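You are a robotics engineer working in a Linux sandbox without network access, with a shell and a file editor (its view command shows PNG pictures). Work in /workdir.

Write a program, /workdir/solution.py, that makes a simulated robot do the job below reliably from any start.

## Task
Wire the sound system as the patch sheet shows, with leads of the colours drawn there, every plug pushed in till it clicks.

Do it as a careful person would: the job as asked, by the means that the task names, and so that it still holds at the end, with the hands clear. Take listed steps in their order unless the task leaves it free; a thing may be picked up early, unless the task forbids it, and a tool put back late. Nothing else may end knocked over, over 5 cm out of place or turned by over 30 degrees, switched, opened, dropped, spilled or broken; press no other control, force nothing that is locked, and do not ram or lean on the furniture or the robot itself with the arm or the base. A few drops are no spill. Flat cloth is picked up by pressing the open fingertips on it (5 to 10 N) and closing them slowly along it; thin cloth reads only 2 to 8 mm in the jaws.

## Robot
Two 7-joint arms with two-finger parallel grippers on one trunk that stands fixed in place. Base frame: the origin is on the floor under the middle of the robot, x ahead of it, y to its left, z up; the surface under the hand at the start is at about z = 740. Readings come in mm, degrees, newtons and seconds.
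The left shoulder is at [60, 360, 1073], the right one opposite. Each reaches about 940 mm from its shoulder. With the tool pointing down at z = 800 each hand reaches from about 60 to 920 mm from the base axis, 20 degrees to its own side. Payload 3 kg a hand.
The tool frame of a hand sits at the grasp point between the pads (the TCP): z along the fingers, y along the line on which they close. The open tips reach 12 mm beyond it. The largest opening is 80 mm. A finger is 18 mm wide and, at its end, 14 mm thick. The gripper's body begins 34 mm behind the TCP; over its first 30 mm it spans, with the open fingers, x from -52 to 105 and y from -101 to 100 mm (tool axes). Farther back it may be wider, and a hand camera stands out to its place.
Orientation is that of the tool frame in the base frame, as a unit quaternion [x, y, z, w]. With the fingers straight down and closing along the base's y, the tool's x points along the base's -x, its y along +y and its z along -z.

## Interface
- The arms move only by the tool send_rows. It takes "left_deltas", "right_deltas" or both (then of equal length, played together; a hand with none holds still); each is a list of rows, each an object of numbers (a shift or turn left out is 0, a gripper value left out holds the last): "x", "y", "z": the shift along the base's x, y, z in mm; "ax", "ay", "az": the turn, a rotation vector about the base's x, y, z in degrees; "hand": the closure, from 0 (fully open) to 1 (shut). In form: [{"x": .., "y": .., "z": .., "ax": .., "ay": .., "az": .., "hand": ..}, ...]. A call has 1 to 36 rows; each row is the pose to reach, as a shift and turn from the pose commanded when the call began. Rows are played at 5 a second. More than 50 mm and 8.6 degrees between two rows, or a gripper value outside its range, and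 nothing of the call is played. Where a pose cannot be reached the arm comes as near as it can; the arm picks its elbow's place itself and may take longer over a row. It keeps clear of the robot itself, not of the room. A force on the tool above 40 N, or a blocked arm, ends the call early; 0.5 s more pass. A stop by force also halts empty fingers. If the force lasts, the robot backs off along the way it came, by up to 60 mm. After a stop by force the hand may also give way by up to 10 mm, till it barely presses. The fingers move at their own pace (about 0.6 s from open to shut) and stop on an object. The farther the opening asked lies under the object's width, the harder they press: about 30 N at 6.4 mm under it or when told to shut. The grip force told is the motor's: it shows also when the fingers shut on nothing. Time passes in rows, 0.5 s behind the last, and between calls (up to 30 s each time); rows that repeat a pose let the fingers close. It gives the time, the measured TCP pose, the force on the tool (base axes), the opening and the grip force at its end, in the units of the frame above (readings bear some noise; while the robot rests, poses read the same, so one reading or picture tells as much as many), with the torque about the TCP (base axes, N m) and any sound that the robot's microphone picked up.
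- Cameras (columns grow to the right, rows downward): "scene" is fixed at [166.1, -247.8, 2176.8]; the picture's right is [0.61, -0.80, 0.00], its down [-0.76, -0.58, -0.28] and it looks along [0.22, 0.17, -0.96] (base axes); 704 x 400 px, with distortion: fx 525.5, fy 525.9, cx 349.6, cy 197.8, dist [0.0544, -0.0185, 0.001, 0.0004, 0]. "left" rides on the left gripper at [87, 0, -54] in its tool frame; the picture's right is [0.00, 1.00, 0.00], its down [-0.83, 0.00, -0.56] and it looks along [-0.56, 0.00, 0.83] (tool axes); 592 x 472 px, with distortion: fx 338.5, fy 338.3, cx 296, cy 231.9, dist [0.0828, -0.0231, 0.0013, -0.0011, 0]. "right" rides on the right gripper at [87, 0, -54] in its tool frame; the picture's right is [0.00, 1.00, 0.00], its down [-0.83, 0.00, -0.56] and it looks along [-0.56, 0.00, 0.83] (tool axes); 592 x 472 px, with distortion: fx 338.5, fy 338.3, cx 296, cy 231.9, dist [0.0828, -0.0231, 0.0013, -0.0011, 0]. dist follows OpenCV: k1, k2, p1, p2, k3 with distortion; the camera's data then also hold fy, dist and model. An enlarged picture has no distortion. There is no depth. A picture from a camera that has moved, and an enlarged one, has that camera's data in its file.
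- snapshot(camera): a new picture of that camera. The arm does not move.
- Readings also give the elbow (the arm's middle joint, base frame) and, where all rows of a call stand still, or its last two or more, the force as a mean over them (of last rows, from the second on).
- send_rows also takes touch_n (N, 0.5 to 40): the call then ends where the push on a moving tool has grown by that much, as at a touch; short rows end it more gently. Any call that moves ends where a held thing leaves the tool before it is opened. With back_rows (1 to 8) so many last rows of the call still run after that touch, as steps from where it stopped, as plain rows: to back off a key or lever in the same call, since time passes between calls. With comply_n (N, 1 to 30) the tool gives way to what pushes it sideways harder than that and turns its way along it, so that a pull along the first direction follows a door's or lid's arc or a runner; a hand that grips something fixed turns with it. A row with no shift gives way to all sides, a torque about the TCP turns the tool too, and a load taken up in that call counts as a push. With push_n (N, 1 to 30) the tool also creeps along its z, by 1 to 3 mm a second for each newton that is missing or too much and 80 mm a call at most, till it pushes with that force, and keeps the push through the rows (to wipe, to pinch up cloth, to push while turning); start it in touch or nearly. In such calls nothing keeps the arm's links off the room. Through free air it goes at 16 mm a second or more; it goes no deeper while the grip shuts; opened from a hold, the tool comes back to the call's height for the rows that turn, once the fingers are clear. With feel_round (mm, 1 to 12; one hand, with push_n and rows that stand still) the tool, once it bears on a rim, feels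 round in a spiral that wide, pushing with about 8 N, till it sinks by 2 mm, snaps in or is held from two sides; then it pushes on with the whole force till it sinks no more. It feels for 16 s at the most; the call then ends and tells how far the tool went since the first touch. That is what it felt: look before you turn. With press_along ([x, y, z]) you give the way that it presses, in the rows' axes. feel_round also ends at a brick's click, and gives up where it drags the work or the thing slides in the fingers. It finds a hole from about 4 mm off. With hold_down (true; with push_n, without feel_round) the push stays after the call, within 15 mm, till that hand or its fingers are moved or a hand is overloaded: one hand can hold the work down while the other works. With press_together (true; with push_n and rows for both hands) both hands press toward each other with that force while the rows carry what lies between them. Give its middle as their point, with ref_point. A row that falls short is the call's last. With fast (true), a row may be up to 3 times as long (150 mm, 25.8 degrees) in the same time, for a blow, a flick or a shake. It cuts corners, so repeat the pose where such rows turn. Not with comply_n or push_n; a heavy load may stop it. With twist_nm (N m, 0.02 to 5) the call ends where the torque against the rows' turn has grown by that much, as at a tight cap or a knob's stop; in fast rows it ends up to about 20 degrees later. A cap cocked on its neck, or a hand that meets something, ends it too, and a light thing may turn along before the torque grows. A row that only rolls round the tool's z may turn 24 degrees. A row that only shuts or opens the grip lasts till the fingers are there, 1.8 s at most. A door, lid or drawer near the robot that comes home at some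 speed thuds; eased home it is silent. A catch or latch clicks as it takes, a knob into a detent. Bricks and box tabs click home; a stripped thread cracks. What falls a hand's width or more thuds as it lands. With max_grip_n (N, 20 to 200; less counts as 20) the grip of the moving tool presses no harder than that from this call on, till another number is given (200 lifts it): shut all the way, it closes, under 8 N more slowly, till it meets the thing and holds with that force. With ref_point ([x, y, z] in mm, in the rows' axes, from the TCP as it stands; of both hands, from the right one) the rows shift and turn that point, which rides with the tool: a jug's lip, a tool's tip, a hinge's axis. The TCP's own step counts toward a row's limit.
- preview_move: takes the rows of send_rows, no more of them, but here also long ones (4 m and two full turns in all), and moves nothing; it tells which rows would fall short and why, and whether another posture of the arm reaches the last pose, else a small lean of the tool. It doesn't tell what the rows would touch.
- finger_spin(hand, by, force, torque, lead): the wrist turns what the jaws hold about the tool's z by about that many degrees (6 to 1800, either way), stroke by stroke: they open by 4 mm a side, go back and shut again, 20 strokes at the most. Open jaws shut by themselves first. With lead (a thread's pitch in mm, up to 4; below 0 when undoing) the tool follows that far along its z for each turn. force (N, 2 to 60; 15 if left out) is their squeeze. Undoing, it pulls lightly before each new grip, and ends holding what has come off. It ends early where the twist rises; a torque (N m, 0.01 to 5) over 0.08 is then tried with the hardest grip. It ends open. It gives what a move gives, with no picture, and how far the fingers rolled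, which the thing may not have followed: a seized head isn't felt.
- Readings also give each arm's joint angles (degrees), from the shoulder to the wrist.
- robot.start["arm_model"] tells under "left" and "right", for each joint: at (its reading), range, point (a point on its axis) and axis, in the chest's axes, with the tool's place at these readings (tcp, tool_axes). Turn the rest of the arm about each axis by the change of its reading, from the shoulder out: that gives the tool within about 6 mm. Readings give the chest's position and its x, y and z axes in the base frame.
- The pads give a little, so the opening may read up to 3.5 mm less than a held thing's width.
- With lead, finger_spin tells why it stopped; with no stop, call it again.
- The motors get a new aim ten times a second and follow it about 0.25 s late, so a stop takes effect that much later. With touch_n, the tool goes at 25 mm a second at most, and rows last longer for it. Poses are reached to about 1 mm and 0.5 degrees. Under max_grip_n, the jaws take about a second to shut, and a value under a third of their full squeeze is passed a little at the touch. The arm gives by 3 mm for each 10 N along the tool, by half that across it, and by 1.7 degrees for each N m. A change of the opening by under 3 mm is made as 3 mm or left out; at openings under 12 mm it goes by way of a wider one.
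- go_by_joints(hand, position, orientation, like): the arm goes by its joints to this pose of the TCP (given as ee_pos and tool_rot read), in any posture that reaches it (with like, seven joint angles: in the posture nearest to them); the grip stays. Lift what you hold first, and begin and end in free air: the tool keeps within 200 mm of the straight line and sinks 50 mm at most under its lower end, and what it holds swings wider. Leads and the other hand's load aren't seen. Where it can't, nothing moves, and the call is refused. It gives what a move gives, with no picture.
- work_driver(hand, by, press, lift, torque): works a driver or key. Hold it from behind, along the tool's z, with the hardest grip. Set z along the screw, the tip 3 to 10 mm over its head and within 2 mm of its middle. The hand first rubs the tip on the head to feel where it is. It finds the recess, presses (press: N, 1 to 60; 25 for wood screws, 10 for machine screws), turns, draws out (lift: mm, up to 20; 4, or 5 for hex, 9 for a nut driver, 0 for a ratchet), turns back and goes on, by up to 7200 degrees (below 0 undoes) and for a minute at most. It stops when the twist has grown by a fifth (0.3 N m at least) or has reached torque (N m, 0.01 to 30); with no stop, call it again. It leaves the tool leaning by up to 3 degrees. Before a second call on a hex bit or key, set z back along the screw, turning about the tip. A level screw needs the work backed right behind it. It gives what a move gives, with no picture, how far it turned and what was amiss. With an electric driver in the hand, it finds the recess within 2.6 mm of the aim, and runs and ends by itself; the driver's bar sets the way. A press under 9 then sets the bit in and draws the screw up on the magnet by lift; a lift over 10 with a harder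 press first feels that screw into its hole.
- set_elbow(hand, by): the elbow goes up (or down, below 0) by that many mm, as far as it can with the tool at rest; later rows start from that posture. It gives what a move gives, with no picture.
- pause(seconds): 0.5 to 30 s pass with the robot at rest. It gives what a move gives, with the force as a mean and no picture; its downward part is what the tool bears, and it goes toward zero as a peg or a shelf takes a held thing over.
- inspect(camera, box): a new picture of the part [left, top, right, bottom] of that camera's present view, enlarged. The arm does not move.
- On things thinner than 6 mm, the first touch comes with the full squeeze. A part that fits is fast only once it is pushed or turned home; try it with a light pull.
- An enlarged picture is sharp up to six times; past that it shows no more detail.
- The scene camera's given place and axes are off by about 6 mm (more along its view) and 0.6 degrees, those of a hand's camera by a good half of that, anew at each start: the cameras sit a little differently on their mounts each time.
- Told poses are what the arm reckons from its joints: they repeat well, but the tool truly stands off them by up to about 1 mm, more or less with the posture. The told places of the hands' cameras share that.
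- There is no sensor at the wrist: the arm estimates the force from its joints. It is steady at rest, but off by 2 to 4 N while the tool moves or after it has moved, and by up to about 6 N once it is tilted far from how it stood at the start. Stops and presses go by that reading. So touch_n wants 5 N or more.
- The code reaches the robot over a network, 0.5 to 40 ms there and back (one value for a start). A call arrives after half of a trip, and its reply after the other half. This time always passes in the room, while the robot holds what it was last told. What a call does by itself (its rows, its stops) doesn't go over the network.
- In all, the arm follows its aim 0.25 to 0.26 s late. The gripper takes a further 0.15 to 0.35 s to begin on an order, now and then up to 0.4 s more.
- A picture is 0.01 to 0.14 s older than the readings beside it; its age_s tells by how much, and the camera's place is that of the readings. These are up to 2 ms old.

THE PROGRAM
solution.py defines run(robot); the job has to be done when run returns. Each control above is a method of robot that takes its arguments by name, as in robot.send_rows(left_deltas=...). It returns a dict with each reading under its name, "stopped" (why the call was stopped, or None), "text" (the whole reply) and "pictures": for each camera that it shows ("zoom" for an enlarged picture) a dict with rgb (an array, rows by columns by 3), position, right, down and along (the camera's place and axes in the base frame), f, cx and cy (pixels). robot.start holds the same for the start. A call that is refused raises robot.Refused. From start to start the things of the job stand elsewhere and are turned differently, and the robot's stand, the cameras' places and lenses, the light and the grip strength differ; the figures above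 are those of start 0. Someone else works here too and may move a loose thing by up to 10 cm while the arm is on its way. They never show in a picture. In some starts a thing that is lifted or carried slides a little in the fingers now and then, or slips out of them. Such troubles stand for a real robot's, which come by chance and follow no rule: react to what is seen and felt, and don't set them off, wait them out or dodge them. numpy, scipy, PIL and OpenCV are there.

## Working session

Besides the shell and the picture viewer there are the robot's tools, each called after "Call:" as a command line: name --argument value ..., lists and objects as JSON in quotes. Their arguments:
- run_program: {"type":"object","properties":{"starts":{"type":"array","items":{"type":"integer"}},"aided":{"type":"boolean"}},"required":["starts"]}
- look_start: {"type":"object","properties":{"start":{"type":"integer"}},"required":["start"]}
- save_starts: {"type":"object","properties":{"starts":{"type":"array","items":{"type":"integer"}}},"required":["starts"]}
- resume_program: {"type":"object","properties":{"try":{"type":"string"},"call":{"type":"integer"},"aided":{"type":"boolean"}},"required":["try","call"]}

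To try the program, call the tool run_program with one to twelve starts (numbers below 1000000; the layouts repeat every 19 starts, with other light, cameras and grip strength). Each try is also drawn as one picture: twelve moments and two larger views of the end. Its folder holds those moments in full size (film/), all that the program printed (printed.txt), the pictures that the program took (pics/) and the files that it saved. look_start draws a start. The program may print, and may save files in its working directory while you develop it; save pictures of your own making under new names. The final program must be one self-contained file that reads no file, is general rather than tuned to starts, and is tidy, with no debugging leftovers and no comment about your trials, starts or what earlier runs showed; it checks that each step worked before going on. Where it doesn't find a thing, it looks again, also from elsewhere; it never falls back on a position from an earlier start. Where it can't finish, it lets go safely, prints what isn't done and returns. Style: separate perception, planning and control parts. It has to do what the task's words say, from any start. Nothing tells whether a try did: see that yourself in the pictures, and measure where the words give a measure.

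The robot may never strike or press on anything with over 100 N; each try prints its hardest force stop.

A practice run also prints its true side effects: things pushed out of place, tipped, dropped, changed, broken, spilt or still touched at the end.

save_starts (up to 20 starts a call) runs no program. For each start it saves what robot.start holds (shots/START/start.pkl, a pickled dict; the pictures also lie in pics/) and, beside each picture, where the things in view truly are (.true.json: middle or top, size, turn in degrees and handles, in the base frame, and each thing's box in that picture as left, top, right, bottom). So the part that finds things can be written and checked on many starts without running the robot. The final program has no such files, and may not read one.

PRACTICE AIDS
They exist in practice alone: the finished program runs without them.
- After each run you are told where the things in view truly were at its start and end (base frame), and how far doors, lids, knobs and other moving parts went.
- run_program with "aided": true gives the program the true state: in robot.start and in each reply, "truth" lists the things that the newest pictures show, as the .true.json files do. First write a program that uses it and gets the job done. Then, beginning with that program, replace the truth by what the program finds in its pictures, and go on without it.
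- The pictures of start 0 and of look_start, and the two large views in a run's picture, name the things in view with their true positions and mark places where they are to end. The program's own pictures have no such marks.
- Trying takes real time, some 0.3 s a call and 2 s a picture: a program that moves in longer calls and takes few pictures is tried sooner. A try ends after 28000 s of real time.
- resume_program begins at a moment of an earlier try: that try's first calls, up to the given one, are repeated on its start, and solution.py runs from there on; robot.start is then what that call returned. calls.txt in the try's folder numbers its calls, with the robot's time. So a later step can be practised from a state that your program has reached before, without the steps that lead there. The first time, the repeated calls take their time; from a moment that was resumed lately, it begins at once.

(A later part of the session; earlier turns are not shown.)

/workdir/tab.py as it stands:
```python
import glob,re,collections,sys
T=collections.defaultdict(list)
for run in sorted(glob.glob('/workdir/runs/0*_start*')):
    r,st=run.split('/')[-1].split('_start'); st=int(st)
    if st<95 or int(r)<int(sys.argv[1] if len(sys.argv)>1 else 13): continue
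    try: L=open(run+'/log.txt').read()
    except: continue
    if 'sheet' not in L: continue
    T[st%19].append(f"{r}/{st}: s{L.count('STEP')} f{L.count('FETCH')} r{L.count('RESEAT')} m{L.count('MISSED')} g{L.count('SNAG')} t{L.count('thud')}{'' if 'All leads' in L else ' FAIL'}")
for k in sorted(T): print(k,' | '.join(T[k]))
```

```bash
cd /workdir && cat src/y_arm.py src/e_plan.py
```

```text
# ----------------------------------------------------------------------------------------------
# Control: the arms
# ----------------------------------------------------------------------------------------------

class Snagged(Exception):
    """A hand can't be moved without towing something."""


class Arms:
    """Moves the hands along straight lines and keeps the newest readings."""
    MAX_ROWS = 36
    GIVE = 0.37               # of the arm, in mm for each newton
    OUT_OF_CORDS = TABLE_Z + 255.0      # no cord that is plugged at both ends reaches the fingers here
    GENTLY = dict(stride=10.0, touch_n=7.0)
    EASY_POSTURE = [10.0, 0.0, 0.0, 130.0, 0.0, 70.0, 15.0]

    def __init__(self, robot):
        self.robot = robot
        self.reading = robot.start
        self.aim = {hand: self.pose(hand) for hand in HANDS}
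        self.mount = {hand: np.zeros(6) for hand in HANDS}

    def pose(self, hand):
        return Pose(np.array(self.reading[hand + "_ee_pos"], float),
                    Rotation.from_quat(self.reading[hand + "_tool_rot"]))

    def opening(self, hand):
        return self.reading[hand + "_gripper_width"]

    def look(self, hand, box=None):
        if box is None:
            reply = self.robot.snapshot(camera=hand)
            self.truth = reply.get("truth")  #D
            return View(reply["pictures"][hand], self.mount[hand])
        return View(self.robot.inspect(camera=hand, box=box)["pictures"]["zoom"], self.mount[hand])

    def _steps(self, hand, poses, stride):
        steps, last = [], self.aim[hand]
        for pose in poses:
            shift = pose.position - last.position
            turn = (pose.rotation * last.rotation.inv()).as_rotvec()
            count = int(np.ceil(max(np.linalg.norm(shift) / stride, np.degrees(np.linalg.norm(turn)) / 8.0, 1)))
            steps += [Pose(last.position + shift * k / count, Rotation.from_rotvec(turn * k / count) * last.rotation)
                      for k in range(1, count + 1)]
            last = pose
        return steps

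    def _rows(self, hand, steps, opening):
        rows = []
        for step in steps:
            shift = step.position - self.aim[hand].position
            turn = (step.rotation * self.aim[hand].rotation.inv()).as_rotvec(degrees=True)
            rows.append({k: float(v) for k, v in zip(("x", "y", "z", "ax", "ay", "az"), (*shift, *turn))})
            if opening is not None:
                rows[-1]["hand"] = float(np.clip(1 - opening / FULL_OPENING, 0, 1))
        return rows

    def follow(self, paths, opening=None, stride=46.0, rest=0, **options):
        """Takes each named hand through its poses. Returns whether nothing stopped them."""
        steps = {hand: self._steps(hand, poses, stride) for hand, poses in paths.items()}
        count = max(map(len, steps.values())) + rest
        steps = {hand: path + path[-1:] * (count - len(path)) for hand, path in steps.items()}
        for first in range(0, count, self.MAX_ROWS):
            parts = {hand: path[first:first + self.MAX_ROWS] for hand, path in steps.items()}
            rows = {hand + "_deltas": self._rows(hand, part, opening) for hand, part in parts.items()}
            self.reading = self.robot.send_rows(**rows, **options)
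            DBG.move(self, parts, options)  #D
            for hand, part in parts.items():
                self._update_aim(hand, part[-1], self.reading["stopped"] or "push_n" in options)
            if self.reading["stopped"]:
                return False
        return True

    def _update_aim(self, hand, asked, changed):
        """Keeps track of the commanded pose, from which rows count. Under load the hand stands off it."""
        reached, force = self.pose(hand), np.array(self.reading[hand + "_force"], float)
        load = np.linalg.norm(force)
        if changed or np.linalg.norm(reached.position - asked.position) > 1.5 + 1.6 * self.GIVE * load:
            asked = reached.shifted(-self.GIVE * force * (load > 6.0))
        self.aim[hand] = asked

    def move(self, hand, *poses, **options):
        return self.follow({hand: poses or [self.aim[hand]]}, **options)

    def unwind(self, hand):
        """Turns the first and third joints back once they have drifted apart. The hand must be in free air."""
        angles, aim = self.reading[hand + "_joint angles"], self.aim[hand]
        if abs(angles[0] - angles[2]) > 60:
            with contextlib.suppress(self.robot.Refused):
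                self.reading = self.robot.go_by_joints(hand=hand, position=aim.position.tolist(),
                                                       orientation=aim.rotation.as_quat().tolist(), like=self.EASY_POSTURE)
                self._update_aim(hand, aim, False)
            print('UNWIND', hand, angles, self.reading[hand + "_joint angles"], self.reading["t"], (self.pose(hand).position - aim.position).round(1))  #D

    def press(self, hand, way, force, sway=0.0, **options):
        """Presses along a level direction, circling by sway meanwhile. Returns whether something clicked."""
        here = self.aim[hand]
        ring = [here.shifted(sway * (np.cos(angle) * UP + np.sin(angle) * np.cross(UP, way)))
                for angle in np.linspace(0, 2 * np.pi, 9) if sway]
        self.move(hand, *ring, here, rest=3, push_n=force, press_along=[float(v) for v in way], **options)
        return self.heard("snap") or self.heard("click")

    def heard(self, sound):
        return sound in str(self.reading.get("heard"))

    def come_down(self, hand, pose, opening=None):
        """Lowers the hand to a pose, gently at the end. Returns whether it got there."""
        height = self.aim[hand].position[2] - pose.position[2]
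        if height < 50 or self.move(hand, pose.shifted(50 * UP), opening=opening):
            self.move(hand, *(pose.shifted(rest * UP) for rest in (4.0, 2.0, 1.0, 0.0)), opening=opening, stride=5.0,
                      touch_n=9.0)
        return self.pose(hand).position[2] - pose.position[2] < 3.0

    def grip(self, hand):
        self.move(hand, opening=0.0)
        return self.opening(hand)

    def rise(self, hand, z):
        self.move(hand, self.aim[hand].shifted(max(z - self.aim[hand].position[2], 0.0) * UP))

    def withdraw(self, hand, opening, way, lean):
        """Opens the fingers a little and draws them out slowly, up and leaning against way, so that any cord slides off.

        Once over the things they open wider, lest a plug is caught between them.
        """
        self.move(hand, self.pose(hand), opening=opening)
        out = UP - lean * way
        self.move(hand, self.aim[hand].shifted(60 * out), **self.GENTLY)
        for aside, roll in ((0.0, 36), (40.0, 45), (-80.0, 45), (110.0, 54), (-140.0, 54), (70.0, 54)):
            rest = max(self.OUT_OF_CORDS - self.aim[hand].position[2], 0.0)
            if self.move(hand, self.aim[hand].shifted(rest * out), opening=max(opening, 50.0), **self.GENTLY):
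                return
            print('SNAG', self.pose(hand).position, self.reading[hand + "_force"])  #D
            self.shake_off(hand, aside * np.cross(UP, way), roll)
        raise Snagged(f"a cord hangs on the {hand} hand")

    def shake_off(self, hand, shift, roll):
        """Gives way to a cord that has caught on a finger's pad and rolls the open hand to both sides, till it drops."""
        slack = 30 * unit(self.reading[hand + "_force"])
        self.move(hand, self.aim[hand].shifted(slack), self.aim[hand].shifted(slack + shift), opening=FULL_OPENING,
                  **self.GENTLY)
        upright = self.aim[hand]
        for side in (1, -1):
            turns = Rotation.from_euler("x", side * np.arange(3.0, roll + 1, 3.0)[:, None], degrees=True)
            self.move(hand, *(Pose(upright.position, upright.rotation * turn) for turn in turns), **self.GENTLY)
            self.move(hand, upright)


# ----------------------------------------------------------------------------------------------
# Planning
# ----------------------------------------------------------------------------------------------

BARREL_GRIP_Z = TABLE_Z + 14.5
CORD_GRIP_Z = TABLE_Z + 13.6
CORD_OPENING = 14.0
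LOOSE_OPENING = 32.0          # lets a barrel through, however it lies
FINGER_THICKNESS = 14.0
FINGERTIP = 13.0              # below the TCP


@dataclass
class Grasp:
    """Where the hand takes hold; along is that place on the plug, or on the cord behind it.

    Under raised cords the shut fingers come down at a gate, a shift from there, and slide in at
    the height hover, which pushes the cords aside.
    """
    position: np.ndarray
    yaw: float
    tilt: float
    opening: float
    along: float = 0.0
    hover: float = 0.0
    gate: np.ndarray = field(default_factory=lambda: np.zeros(3))

    def pose(self):
        return Pose(self.position, tool_rotation(self.yaw, self.tilt))


class Reach:
    """Which poses the arms reach with ease."""

    def __init__(self, start):
        self.chest, axes = np.array(start["chest position"]), np.array(start["chest axes"])
        self.shoulders = {hand: self.chest + np.array(start["arm_model"][hand]["point"][1]) @ axes for hand in HANDS}

    def strain(self, hand, *poses):
        """0 in the middle of the arm's range and 1 at its end, for the worst of the poses."""
        strains = []
        for pose in poses:
            axis = pose.rotation.apply(UP)
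            arm = pose.position - 207.0 * axis - self.shoulders[hand]
            stretch = np.linalg.norm(arm - 88.0 * unit(arm - (arm @ axis) * axis))
            twist = wrap(yaw_of(-pose.rotation.apply([1.0, 0, 0])) - yaw_of(arm) - 20.0)
            across = (pose.position - self.shoulders[hand]) @ unit(self.chest - self.shoulders[hand])
            strains += [abs(stretch - 465.0) / 235.0, abs(twist) / 125.0, (across - 260.0) / 350.0]
        return max(strains)

    def best_hand(self, *poses):
        return min(HANDS, key=lambda hand: self.strain(hand, *poses))

    def reaches(self, *poses):
        return self.strain(self.best_hand(*poses), *poses) < 1.0

    def first_within(self, hand, poses):
        """The first of the poses that the hand reaches, or else the easiest."""
        return min(poses, key=lambda pose: max(self.strain(hand, pose), 1.0))


def hand_underside(opening):
    """Points on the lower faces of the gripper's body, its camera and its fingers, in the tool frame."""
    inner = opening / 2
    faces = [(-30, 30, 0, 50, -34), (-22, 22, 50, 102, -34), (-52, -25, 0, 16, -44), (70, 105, 0, 22, -43),
             (-9, 9, inner, inner + FINGER_THICKNESS, 12), (-11, 11, inner, inner + 26, -15)]
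    points = np.concatenate([np.insert(grid(np.linspace(x0, x1, 7), np.r_[np.arange(y0, y1, 5.0), y1]), 2, z, axis=1)
                             for x0, x1, y0, y1, z in faces])
    return np.r_[points, points * [1, -1, 1]]


def meets_units(pose, opening, units, plugged):
    """Whether the hand, come down from above, would meet a unit or a plug that is in."""
    points = pose.to_base(hand_underside(opening))
    for number, box in enumerate(units):
        left, before, height = box.front().left(points), box.front().before(points), points[:, 2] - box.middle[2]
        if np.any((before < 4) & (np.abs(left) < box.half_width() + 4) & (points[:, 2] < TABLE_Z + UNIT_HEIGHT + 3)):
            return True
        for index in (index for owner, index in plugged if owner == number):
            aside = np.abs(left - box.front().left(box.socket(index)))
            for length, half_width, top in ((35.5, 10, 9), (46, 6, 3), (62, 5, -8)):
                if np.any((before < length) & (aside < half_width) & (height < top)):
                    return True
    return False


class Surroundings:
    """One plug, its cord and what else may be in the way of the fingers there."""

    def __init__(self, relief, lead, row, units, plugged):
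        self.row, self.units, self.plugged = row, units, plugged
        table, self.plug = relief.lying(), lead.plugs[0]
        plugs = [plug for colour in range(len(table.tints)) for plug in table.find_plugs(colour)]
        same = [plug for plug in plugs if plug.colour == self.plug.colour
                and np.linalg.norm(plug.position - self.plug.position) < 14]
        self.lies_flat, self.plug = bool(same), (same + [self.plug])[0]
        self.cord, self.clear_views = relief.course(lead, self.lies_flat)
        bare = grid(np.r_[BOOT_END_AT:-BARREL_HALF, BARREL_HALF:TIP_AT], np.arange(-3.0, 3.1))
        others = relief.others(self.plug, self.cord)
        others = np.concatenate([others, over_barrel(self.plug, others)] + [
            plug.point(*bare.T) - TABLE_Z * UP for plug in plugs if plug is not self.plug])
        own = beside(resampled(self.cord, 1.0), np.arange(-2.0, 2.1))
        self.points = np.r_[others, own.reshape(-1, 3)]         # one for each square mm
        self.along = np.r_[np.full(len(others), -np.inf), BOOT_END_AT - np.arange(len(own)).repeat(5)]

    def _areas(self, grasp, among, box, shifts=np.zeros((1, 2))):
        """The area of these points in a box (back, ahead, half width) round the grasp, for each shift of it."""
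        tips = grasp.position[2] - TABLE_Z - FINGERTIP
        among = among & (np.abs(self.along - grasp.along) > 80) & (self.points[:, 2] > tips - 5.5)
        along, across = local(self.points[among], grasp.position, grasp.yaw)
        near = np.hypot(along, across) < np.abs(box).sum() + np.linalg.norm(shifts, axis=1).max()
        along, across = along[near] - shifts[:, :1], across[near] - shifts[:, 1:]
        return ((along > box[0]) & (along < box[1]) & (np.abs(across) < box[2])).sum(1)

    def _under_fingers(self, grasp, among):
        return self._areas(grasp, among, (-12, 13, grasp.opening / 2 + FINGER_THICKNESS + 2.5))[0]

    def _find_gate(self, grasp, hover, length):
        """Gives the grasp a way in and out if it needs one; length is how far the load sticks out ahead.

        Returns the area of what is still in the way.
        """
        height = self.points[:, 2]
        stuck = (height < hover + 3) | (self.row.before(self.points) < 60)
        everything, load = np.full(len(height), True), (0, length, 9)
        blocked = self._under_fingers(grasp, stuck)
        pushed = self._under_fingers(grasp, ~stuck) + self._areas(grasp, everything, load)[0]
        if pushed < 5:
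            return blocked
        shifts = grid(np.arange(-96.0, 31.0, 6.0), np.arange(-60.0, 61.0, 6.0))
        raised = height > hover - 6
        covering = everything if self._areas(grasp, ~raised, load)[0] > 5 else raised
        left = self._areas(grasp, raised, (-14, 15, 18), shifts) + self._areas(grasp, covering, (0, length + 3, 11), shifts)
        for k in np.argsort(left + 0.3 * np.linalg.norm(shifts, axis=1))[:25]:
            gate = shifts[k, 0] * heading(grasp.yaw) + shifts[k, 1] * heading(grasp.yaw + 90)
            if (self.row.before(grasp.position + gate + length * heading(grasp.yaw)) > 12
                    and not meets_units(grasp.pose().shifted(gate + 4 * UP), 16.0, self.units, self.plugged)):
                grasp.gate, grasp.hover = gate, hover
                return blocked + left[k]
        return blocked + pushed

    def barrel_grasp(self, reaches):
        """The best grasp of the barrel and the area of what is in its way, or (None, inf).

        The fingers may stand askew, since they turn the plug into line as they close.
        """
        options, height = [], self.points[:, 2]
        for along, tilt, skew, opening in itertools.product((-2, -5, -8, 2), (12, 16), range(-28, 29, 7), (35, 28, 23)):
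            grasp = Grasp(np.r_[self.plug.point(along)[:2], BARREL_GRIP_Z], self.plug.yaw + skew, tilt, opening, along)
            fits = opening > 20 + 0.42 * abs(skew) and (abs(skew) < 15 or abs(along) < 3)
            if self.lies_flat and fits and reaches(grasp):
                area = self._under_fingers(grasp, height < 21) + 0.02 * self._under_fingers(grasp, height >= 21)
                options.append((area + (abs(along + 2) + abs(skew) + abs(28 - opening)) / 3 + (tilt - 12) / 2, grasp))
        for _, grasp in sorted(options, key=lambda option: option[0]):
            if not meets_units(grasp.pose(), grasp.opening, self.units, self.plugged):
                return grasp, self._find_gate(grasp, 18.0, TIP_AT - grasp.along + 2)
        return None, np.inf

    def _holds(self):
        """Where the pin or the cord may be held: the place on the lead and in space, its yaws, and its clear views."""
        for along in (35.0, 42.0) if self.lies_flat else ():
            yield along, np.r_[self.plug.point(along)[:2], PIN_RADIUS], self.plug.yaw, 3
        for k in range(3, min(len(self.cord) - 4, 75), 2):
            tangent, views = unit(self.cord[k - 3] - self.cord[k + 3]), self.clear_views[k - 2:k + 3].min()
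            if views > 1 and abs(tangent[2]) < 0.55:
                yield BOOT_END_AT - 4.0 * k, self.cord[k], yaw_of(tangent), views

    def fetch_grasps(self, reach):
        """The grasps of the pin or cord with nothing else at its height under the fingers, each with its clear views."""
        for along, spot, yaw, views in self._holds():
            position = np.r_[spot[:2], max(CORD_GRIP_Z, TABLE_Z + spot[2] + 3.0 + 8.0 * (spot[2] < 9))]
            for skew in (0, 180, -25, 25, 155, 205):
                grasp = Grasp(position, wrap(yaw + skew), 4.0, CORD_OPENING + 8 * bool(skew % 180), along)
                if (reach.reaches(grasp.pose()) and self._under_fingers(grasp, self.points[:, 2] < spot[2] + 11.5) < 6
                        and not meets_units(grasp.pose(), grasp.opening, self.units, self.plugged)):
                    yield grasp, views
                    break

    def _lift(self, grasp):
        """How high the fingertips may take the cord: over the other cords, unless one of them lies across it."""
        line = np.r_[self.plug.point(np.arange(TIP_AT, BOOT_END_AT, -4.0)) - TABLE_Z * UP + 6 * UP, self.cord]
        line = line[np.abs(TIP_AT - 4.0 * np.arange(len(line)) - grasp.along) < 110]
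        others = self.points[np.abs(self.along - grasp.along) > 160]
        gaps, nearest = cKDTree(line[:, :2]).query(others[:, :2])
        covered = np.sum((gaps < 4) & (others[:, 2] > line[nearest, 2] + 3)) > 10
        return grasp.position[2] - TABLE_Z - FINGERTIP + 9.0 if covered else SOCKET_HEIGHT + 4.0

    def _towed(self, grasp, goals, turn):
        """Where the plug's boot comes to lie for each goal. A short cord takes it along, a long one tows or shoves it."""
        boots, start, length = self.cord[0, :2], grasp.position[:2], BOOT_END_AT - grasp.along
        chord = np.linalg.norm(boots - start)
        rigid = goals + chord * heading(yaw_of(boots - start) + turn)[:2]
        for places in np.linspace(start, goals, 9)[1:]:
            gaps = np.linalg.norm(boots - places, axis=1, keepdims=True) + 1e-6
            boots = places + (boots - places) * np.clip(gaps, 0.9 * chord, (chord + length) / 2) / gaps
        return boots + np.clip(1.25 - length / 160, 0, 1) * (rigid - boots)

    def _fetch_costs(self, grasp, goals, turn, lift):
        """For each goal, how badly the plug and its cord would lie and how much the fingers would sweep along."""
        def room(places, among):
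            return cKDTree(np.r_[self.points[among, :2], [[-1e4, 0]]]).query(places)[0]

        row, start, boots = self.row, grasp.position[:2], self._towed(grasp, goals, turn)
        pointing = -np.sign(grasp.along) * (boots - goals) / np.linalg.norm(boots - goals + 1e-6, axis=1, keepdims=True)
        lead = boots + np.array([74, 50, 30, 15, -30, -60])[:, None, None] * pointing
        staying = self.along < 110 - CORD_LENGTH
        crowding = np.maximum(0, [24, 28, 44, 44, 28, 24] - room(lead, staying).T) @ [0.7, 1, 1, 1, 0.4, 0.3]
        swept = np.maximum(0, 24 - room(np.linspace(start, goals, 9)[2:], staying & (self.points[:, 2] > lift - 4))).sum(0)
        skew = np.degrees(np.arccos(np.clip(pointing @ heading(row.yaw)[:2], -1, 1)))
        sides = [row.left(box.middle) + side * (box.half_width() + 110) for box in self.units for side in (-1, 1)]
        ends = np.array([lead[0], goals])
        astray = (np.abs(row.left(ends) - np.clip(row.left(ends), min(sides), max(sides)))
                  + 1.5 * np.maximum(0, row.before(ends) + 55 - row.depth)).sum(0)
        return (crowding + 1.5 * swept + np.maximum(0, 28 - room(goals, staying)) + 0.4 * np.maximum(0, skew - 40)
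                + np.maximum(0, np.abs(row.before(lead[2]) - 180) - 50) + 2.0 * astray
                + 0.05 * (np.linalg.norm(goals - start, axis=1) + abs(turn)) + 0.1 * abs(grasp.along))

    def fetch_plan(self, reach, anchor, rng):
        """A grasp of the pin or cord, the pose to take it to so that the plug lies free, and the fingertips' height.

        anchor is where the cord's other end is fixed, if it is. Gives None if there is no such grasp.
        """
        shifts = grid(np.arange(-180.0, 201.0, 20.0), np.arange(-180.0, 181.0, 20.0))
        shifts = shifts[np.linalg.norm(shifts, axis=1) > 35] @ [heading(self.row.yaw)[:2], heading(self.row.yaw + 90)[:2]]
        turns = (0, 50, -50, 90, -90, 125, -125) if abs(wrap(self.plug.yaw - self.row.yaw)) > 80 else (0,)
        options = []
        for grasp, views in self.fetch_grasps(reach):
            lift, goals = self._lift(grasp), grasp.position[:2] + shifts
            base = (rng.uniform(0, 10) + 0.1 * self._under_fingers(grasp, self.points[:, 2] > 0) + grasp.opening
                    + 50.0 * (3 - views))
            for turn in turns if grasp.along > BOOT_END_AT - 45 else (0,):
                costs = base + self._fetch_costs(grasp, goals, turn, lift) + rng.uniform(0, 3, len(goals))
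                if anchor is not None:
                    costs[np.linalg.norm(goals - anchor[:2], axis=1) > CORD_LENGTH - abs(BOOT_END_AT - grasp.along) - 45] = np.inf
                options += [(costs[k], grasp, goals[k], turn, lift) for k in np.argsort(costs)[:6] if np.isfinite(costs[k])]
        for cost, grasp, place, turn, lift in sorted(options, key=lambda option: option[0]):
            halfway, goal = (Pose(np.r_[place, CORD_GRIP_Z + 3], tool_rotation(grasp.yaw + part * turn, grasp.tilt))
                             for part in (0.5, 1.0))
            if (reach.reaches(grasp.pose(), halfway, goal) and not meets_units(goal, LOOSE_OPENING, self.units, self.plugged)
                    and self._find_gate(grasp, grasp.position[2] - TABLE_Z - 2.5, 0.0) < 6):
                self.cost = cost; self.turn = turn; self.pred = self._towed(grasp, place[None], turn)[0]  #D
                return grasp, goal, lift
        return None


def first_plugs(leads, links, places, plugged, row):
    """By which plug and in which socket a lead may be begun, so that few plugs end up under a cord.

    links are all of one colour. Gives a cost, the lead with that plug first, and the socket; the best come first.
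    """
    def shade(plug, label):
        return max(0.0, 1 - abs(row.left(plug.position) - row.left(places[label])) / SOCKET_PITCH)

    def within(place, among):
        """How far a place lies behind the cord of one of these links, where that has little slack."""
        spans = [np.sort([row.left(places[end]) for end in link.ends]) - row.left(place) for link in among]
        return max([np.clip(min(-low, high) / SOCKET_PITCH, 0, 1) for low, high in spans if high - low > 0.7 * CORD_LENGTH] + [0])

    loose = [plug for lead in leads for plug in lead.plugs]
    wired = [link for link in links if link.ends[0] in plugged]
    hemmed = {plug: within(plug.position, wired) * (row.before(plug.position) < 160) for plug in loose}
    options = {}
    for lead, link, first in itertools.product(leads, [link for link in links if link not in wired], (0, 1)):
        lead = lead if turning(lead.path) > 0 else lead.reversed()
        lead, (near, far) = (lead.reversed(), link.ends[::-1]) if first else (lead, link.ends)
        plug, partner = lead.plugs
        cost = 2 * shade(partner, near) + sum(shade(partner, label) for label in plugged)
        cost += sum(shade(other, link.ends[0]) + shade(other, link.ends[1]) + 2 * within(other.position, [link])
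                    for other in loose if other not in lead.plugs)
        cost += 0.5 * max((shade(plug, label) for label in plugged), default=0.0) + 9.0 * (plug.score == 0)
        cost += 5 * hemmed[plug] * (1 - within(places[near], wired))
        cost += (2 * np.linalg.norm(plug.position - places[near]) + np.linalg.norm(partner.position - places[far])) / 400
        if plug not in options or cost < options[plug][0]:
            options[plug] = cost, lead, near
    return sorted(options.values(), key=lambda option: option[0])
```

```bash
cd /workdir && grep -n "stopped" runs/026_start136/log.txt | cut -c1-420; grep -n -B12 -A8 "^TRACK" runs/026_start136/log.txt | cut -c1-200 | head -40; python3 tab.py 26
```

```text
54:   t88.2 l n4 [532.1 133.5 792.4] e[39.3 -0.9  0.4] r[ 0.   0.6 -0.5] F[-2.1, -1.0, 0.6] w14.7 j[20, 29, 2, 130, -25, 12, 46] {'push_n': 25.0, 'feel_round': 4.0} ['the left tool went since the first touch: [20.0, 0.2, 0.2]', 'heard: snap', 'stopped in row 4 (left hand): it sank and bears again, or is held from two sides; the commanded pose is now the measured one']
75:   t137.2 l n4 [532.3 255.8 792.4] e[39.2 -1.1  0.5] r[ 0.   1.3 -0.1] F[-0.2, -0.4, -0.4] w14.7 j[1, 26, 7, 137, -30, 8, 36] {'push_n': 25.0, 'feel_round': 4.0} ['the left tool went since the first touch: [19.3, -0.7, 0.6]', 'heard: snap', 'stopped in row 4 (left hand): it sank and bears again, or is held from two sides; the commanded pose is now the measured one']
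96:   t185.9 l n4 [532.8 178.  792.6] e[38.4 -0.2  0.2] r[ 0.4  1.  -0.2] F[-1.5, -0.9, -0.6] w14.5 j[22, 27, -3, 134, -16, 9, 34] {'push_n': 25.0, 'feel_round': 4.0} ['the left tool went since the first touch: [18.8, 0.0, 0.6]', 'heard: snap', 'stopped in row 4 (left hand): it sank and bears again, or is held from two sides; the commanded pose is now the measured one']
117:   t233.1 l n4 [526.8 299.7 792.7] e[39.9  0.4  0.2] r[-0.1  2.5 -0. ] F[-0.4, -1.1, -1.0] w14.5 j[0, 24, 4, 139, -18, 8, 21] {'push_n': 25.0, 'feel_round': 4.0} ['the left tool went since the first touch: [19.6, 0.2, 0.6]', 'heard: snap', 'stopped in row 4 (left hand): it sank and bears again, or is held from two sides; the commanded pose is now the measured one']
140:   t294.9 r n4 [ 532.9 -168.6  792.5] e[36.9 -0.9  0.5] r[-0.3  0.5 -0.1] F[-2.3, 2.2, 3.1] w14.5 j[18, 27, 0, 133, -24, 10, 42] {'push_n': 25.0, 'feel_round': 4.0} ['the right tool went since the first touch: [18.7, -0.2, 0.0]', 'heard: snap', 'stopped in row 4 (right hand): it sank and bears again, or is held from two sides; the commanded pose is now the measured one']
183:   t402.8 r n4 [533.2  44.2 792.4] e[38.4 -0.3  0.9] r[-1.   0.5 -0.4] F[-0.3, -0.1, 1.8] w14.7 j[39, 39, 0, 109, -18, 25, 55] {'push_n': 25.0, 'feel_round': 4.0} ['the right tool went since the first touch: [28.8, -1.3, 1.0]', 'heard: snap', 'stopped in row 4 (right hand): it sank and bears again, or is held from two sides; the commanded pose is now the measured one']
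212:   t473.4 l n4 [537.3  88.2 792.9] e[37.8 -0.2  0.3] r[ 0.3  2.2 -0.1] F[-1.4, -0.4, -0.9] w14.5 j[4, 34, 21, 122, -43, 22, 61] {'push_n': 25.0, 'feel_round': 4.0} ['the left tool went since the first touch: [19.2, 0.0, 0.9]', 'heard: snap', 'stopped in row 4 (left hand): it sank and bears again, or is held from two sides; the commanded pose is now the measured one']
279:   t630.7 r n4 [ 533.8 -122.9  793.2] e[37.3 -0.5  0.1] r[-0.1  0.9  0.7] F[-2.0, 0.6, 1.9] w14.7 j[32, 29, -7, 130, -8, 12, 34] {'push_n': 25.0, 'feel_round': 4.0} ['the right tool went since the first touch: [19.6, 0.1, 0.0]', 'heard: snap', 'stopped in row 4 (right hand): it sank and bears again, or is held from two sides; the commanded pose is now the measured one']
299:   t667.8 r n6 [ 514.7 -158.8  754.5] e[1.  0.  4.5] r[ 0.5 -0.1  0.1] F[0.8, -0.7, 4.0] w27.8 j[34, 29, -11, 141, -11, -1, 38] {'touch_n': 9.0} ["stopped in row 6 (right hand): the force on the tool changed by as much as was asked; the commanded pose now lies on the row's lin"]
320:   t707.3 r n6 [ 504.8 -159.   754.5] e[-0.5  0.6  4.4] r[-0.   0.1  0.2] F[1.5, 1.1, 6.0] w28.1 j[33, 29, -11, 142, -26, -1, 51] {'touch_n': 9.0} ["stopped in row 6 (right hand): the force on the tool changed by as much as was asked; the commanded pose now lies on the row's lin"]
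345:   t767.7 r n4 [533.   -0.6 795.4] e[38.1 -0.8  0.3] r[-1.   1.1 -0.1] F[-2.6, -0.5, 0.1] w14.7 j[44, 36, -8, 116, -7, 21, 44] {'push_n': 25.0, 'feel_round': 4.0} ['the right tool went since the first touch: [19.2, -0.5, -0.2]', 'heard: snap', 'stopped in row 4 (right hand): it sank and bears again, or is held from two sides; the commanded pose is now the measured one']
362:   t800.2 r n13 [ 511.8 -219.7  754.5] e[ 0.7  0.5 -0.1] r[-0.   0.1 -0.1] F[0.6, 0.2, 2.2] w35.0 j[33, 29, -15, 144, -15, -2, 50] {'touch_n': 9.0} ['stops so far: 1, the hardest at 40 N', 'stopped in row 13 (right hand): the force on the tool passed its limit at 40 N (the readings are from after the stop); the command']
366:   t817.0 r n4 [ 514.6 -338.3  793.2] e[35.1 -0.9 -0.4] r[-0.3  0.5  0.1] F[-2.1, 1.4, 1.7] w14.7 j[1, 22, 0, 144, -14, 2, 15] {'push_n': 25.0, 'feel_round': 4.0} ['the right tool went since the first touch: [18.5, -0.7, 0.3]', 'heard: snap', 'stops so far: 1, the hardest at 40 N', 'stopped in row 4 (right hand): it sank and bears again, or is held from two sides; the commanded pose is now the measured one']
387:   t861.1 r n4 [ 513.6 -383.3  793. ] e[38.7 -2.6 -0.2] r[-0.4  1.6 -0.2] F[1.7, -1.4, -0.4] w14.5 j[-24, 24, 14, 141, -40, 7, 29] {'push_n': 25.0, 'feel_round': 4.0} ['the right tool went since the first touch: [20.7, -2.0, 0.2]', 'heard: snap', 'stops so far: 1, the hardest at 40 N', 'stopped in row 4 (right hand): it sank and bears again, or is held from two sides; the commanded pose is now the measured one']
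433:   t972.7 l n4 [533.  -47.1 792.7] e[37.6 -0.6 -0.2] r[0.4 1.  0.4] F[-3.0, 0.8, -0.4] w14.5 j[72, 46, -32, 107, 31, 28, 22] {'push_n': 25.0, 'feel_round': 4.0} ['the left tool went since the first touch: [18.4, -0.1, 0.6]', 'heard: snap', 'stops so far: 1, the hardest at 40 N', 'stopped in row 4 (left hand): it sank and bears again, or is held from two sides; the commanded pose is now the measured one']
446-   seat 3 [0.49 1.   0.  ] 1.57
447-   seat 2 [1.   0.01 0.  ] 1.57
448-   seat 4 [ 1.01 -0.99  0.  ] 1.58
449-   seat 5 [0. 0. 0.] 1.61
450-   t992.2 l n1 [566.6  66.4 986.9] e[ 0.5 -0.3 -1. ] r[ 0.2 -0.1  0. ] F[1.0, 0.7, -1.8] w80.0 j[65, 33, -47, 94, 30, 88, 10]  ['stops so far: 1, the hardest at 40 N']
451-   t995.0 l n11 [ 459.8  510.1 1073. ] e[-0.5  1.1 -0.5] r[-0.2  0.   0.2] F[0.3, 1.6, -0.3] w80.0 j[44, -41, -57, 138, -35, 71, 8]  ['stops so far: 1, the hardest at 40 N']
452-   t997.5 r n10 [ 566.1 -168.   986.9] e[-0.3 -0.4  0.4] r[-0.1 -0.3  0.2] F[2.6, 0.6, -0.2] w80.0 j[3, 18, 16, 106, 3, 79, 20]  ['stops so far: 1, the hardest at 40 N']
453-   top 0.97
454-   seat 1 [ 1.   -0.01  0.  ] 1.53
455-   seat 0 [-1.49  1.02  0.  ] 1.42
456-   t1000.5 r n5 [ 547.8 -338.2  986.9] e[-0.1 -0.3 -0.1] r[-0.2 -0.3 -0. ] F[1.6, 1.8, -0.4] w80.0 j[-6, 9, 9, 117, 0, 78, 4]  ['stops so far: 1, the hardest at 40 N']
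457-   top 0.97
458:TRACK 3 (array([ 1.97, -2.05,  0.  ]), np.float64(0.75))
459-   seat 1 [0. 0. 0.] 1.66
460-   seat 2 [-0.5   0.01  0.  ] 1.61
461-SEATS {(0, 2): [0.2, -0.0], (0, 1): [-0.2, 1.0], (1, 1): [2.0, 1.0], (1, 0): [1.5, 2.0], (1, 3): [0.5, 1.0], (1, 2): [1.2, 0.0], (1, 4): [1.0, -1.0], (1, 5): [0.0, 0.0], (2, 1): [1.0, 0.5], (2, 0)
462-   t1005.3 r n13 [ 459.9  186.2 1028.2] e[-0.8 -0.1  0.1] r[-0.3  0.   0.1] F[2.5, 1.0, 0.6] w80.0 j[31, 36, 26, 75, 1, 84, 54]  ['stops so far: 1, the hardest at 40 N']
463-   t1007.5 r n8 [ 460.3 -133.8 1028.2] e[-0.7 -0.7 -0. ] r[-0.2 -0.1 -0. ] F[2.3, 2.2, 0.8] w80.0 j[6, -2, 20, 125, 9, 75, 22]  ['stops so far: 1, the hardest at 40 N']
464-   t1009.9 l n9 [ 459.8  510.1 1073. ] e[ 0.2 -0.4 -1. ] r[-0.  -0.1  0.1] F[0.7, 0.7, -1.3] w80.0 j[44, -41, -57, 138, -35, 71, 8]  ['stops so far: 1, the hardest at 40 N']
465-   t1009.9 r n9 [ 460.  -509.9 1073. ] e[-0.8 -0.2  0.8] r[ 0.  -0.1  0. ] F[3.3, 1.5, 0.3] w80.0 j[-13, -21, -8, 140, -3, 60, -18]  ['stops so far: 1, the hardest at 40 N']
466-All leads are wired.
0 026/133: s13 f1 r1 m1 g1 t1
1 026/134: s13 f1 r1 m1 g1 t1
2 026/135: s13 f1 r1 m1 g1 t1
3 026/136: s19 f5 r1 m3 g1 t1
4 026/137: s13 f1 r1 m1 g1 t1
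5 026/138: s13 f1 r1 m1 g1 t1
13 026/127: s16 f2 r1 m1 g1 t1
14 026/128: s14 f2 r1 m1 g1 t1
15 026/129: s16 f4 r1 m1 g1 t2
16 026/130: s13 f1 r1 m1 g1 t1
17 026/131: s16 f4 r1 m1 g1 t1
18 026/132: s14 f2 r1 m1 g1 t1
```

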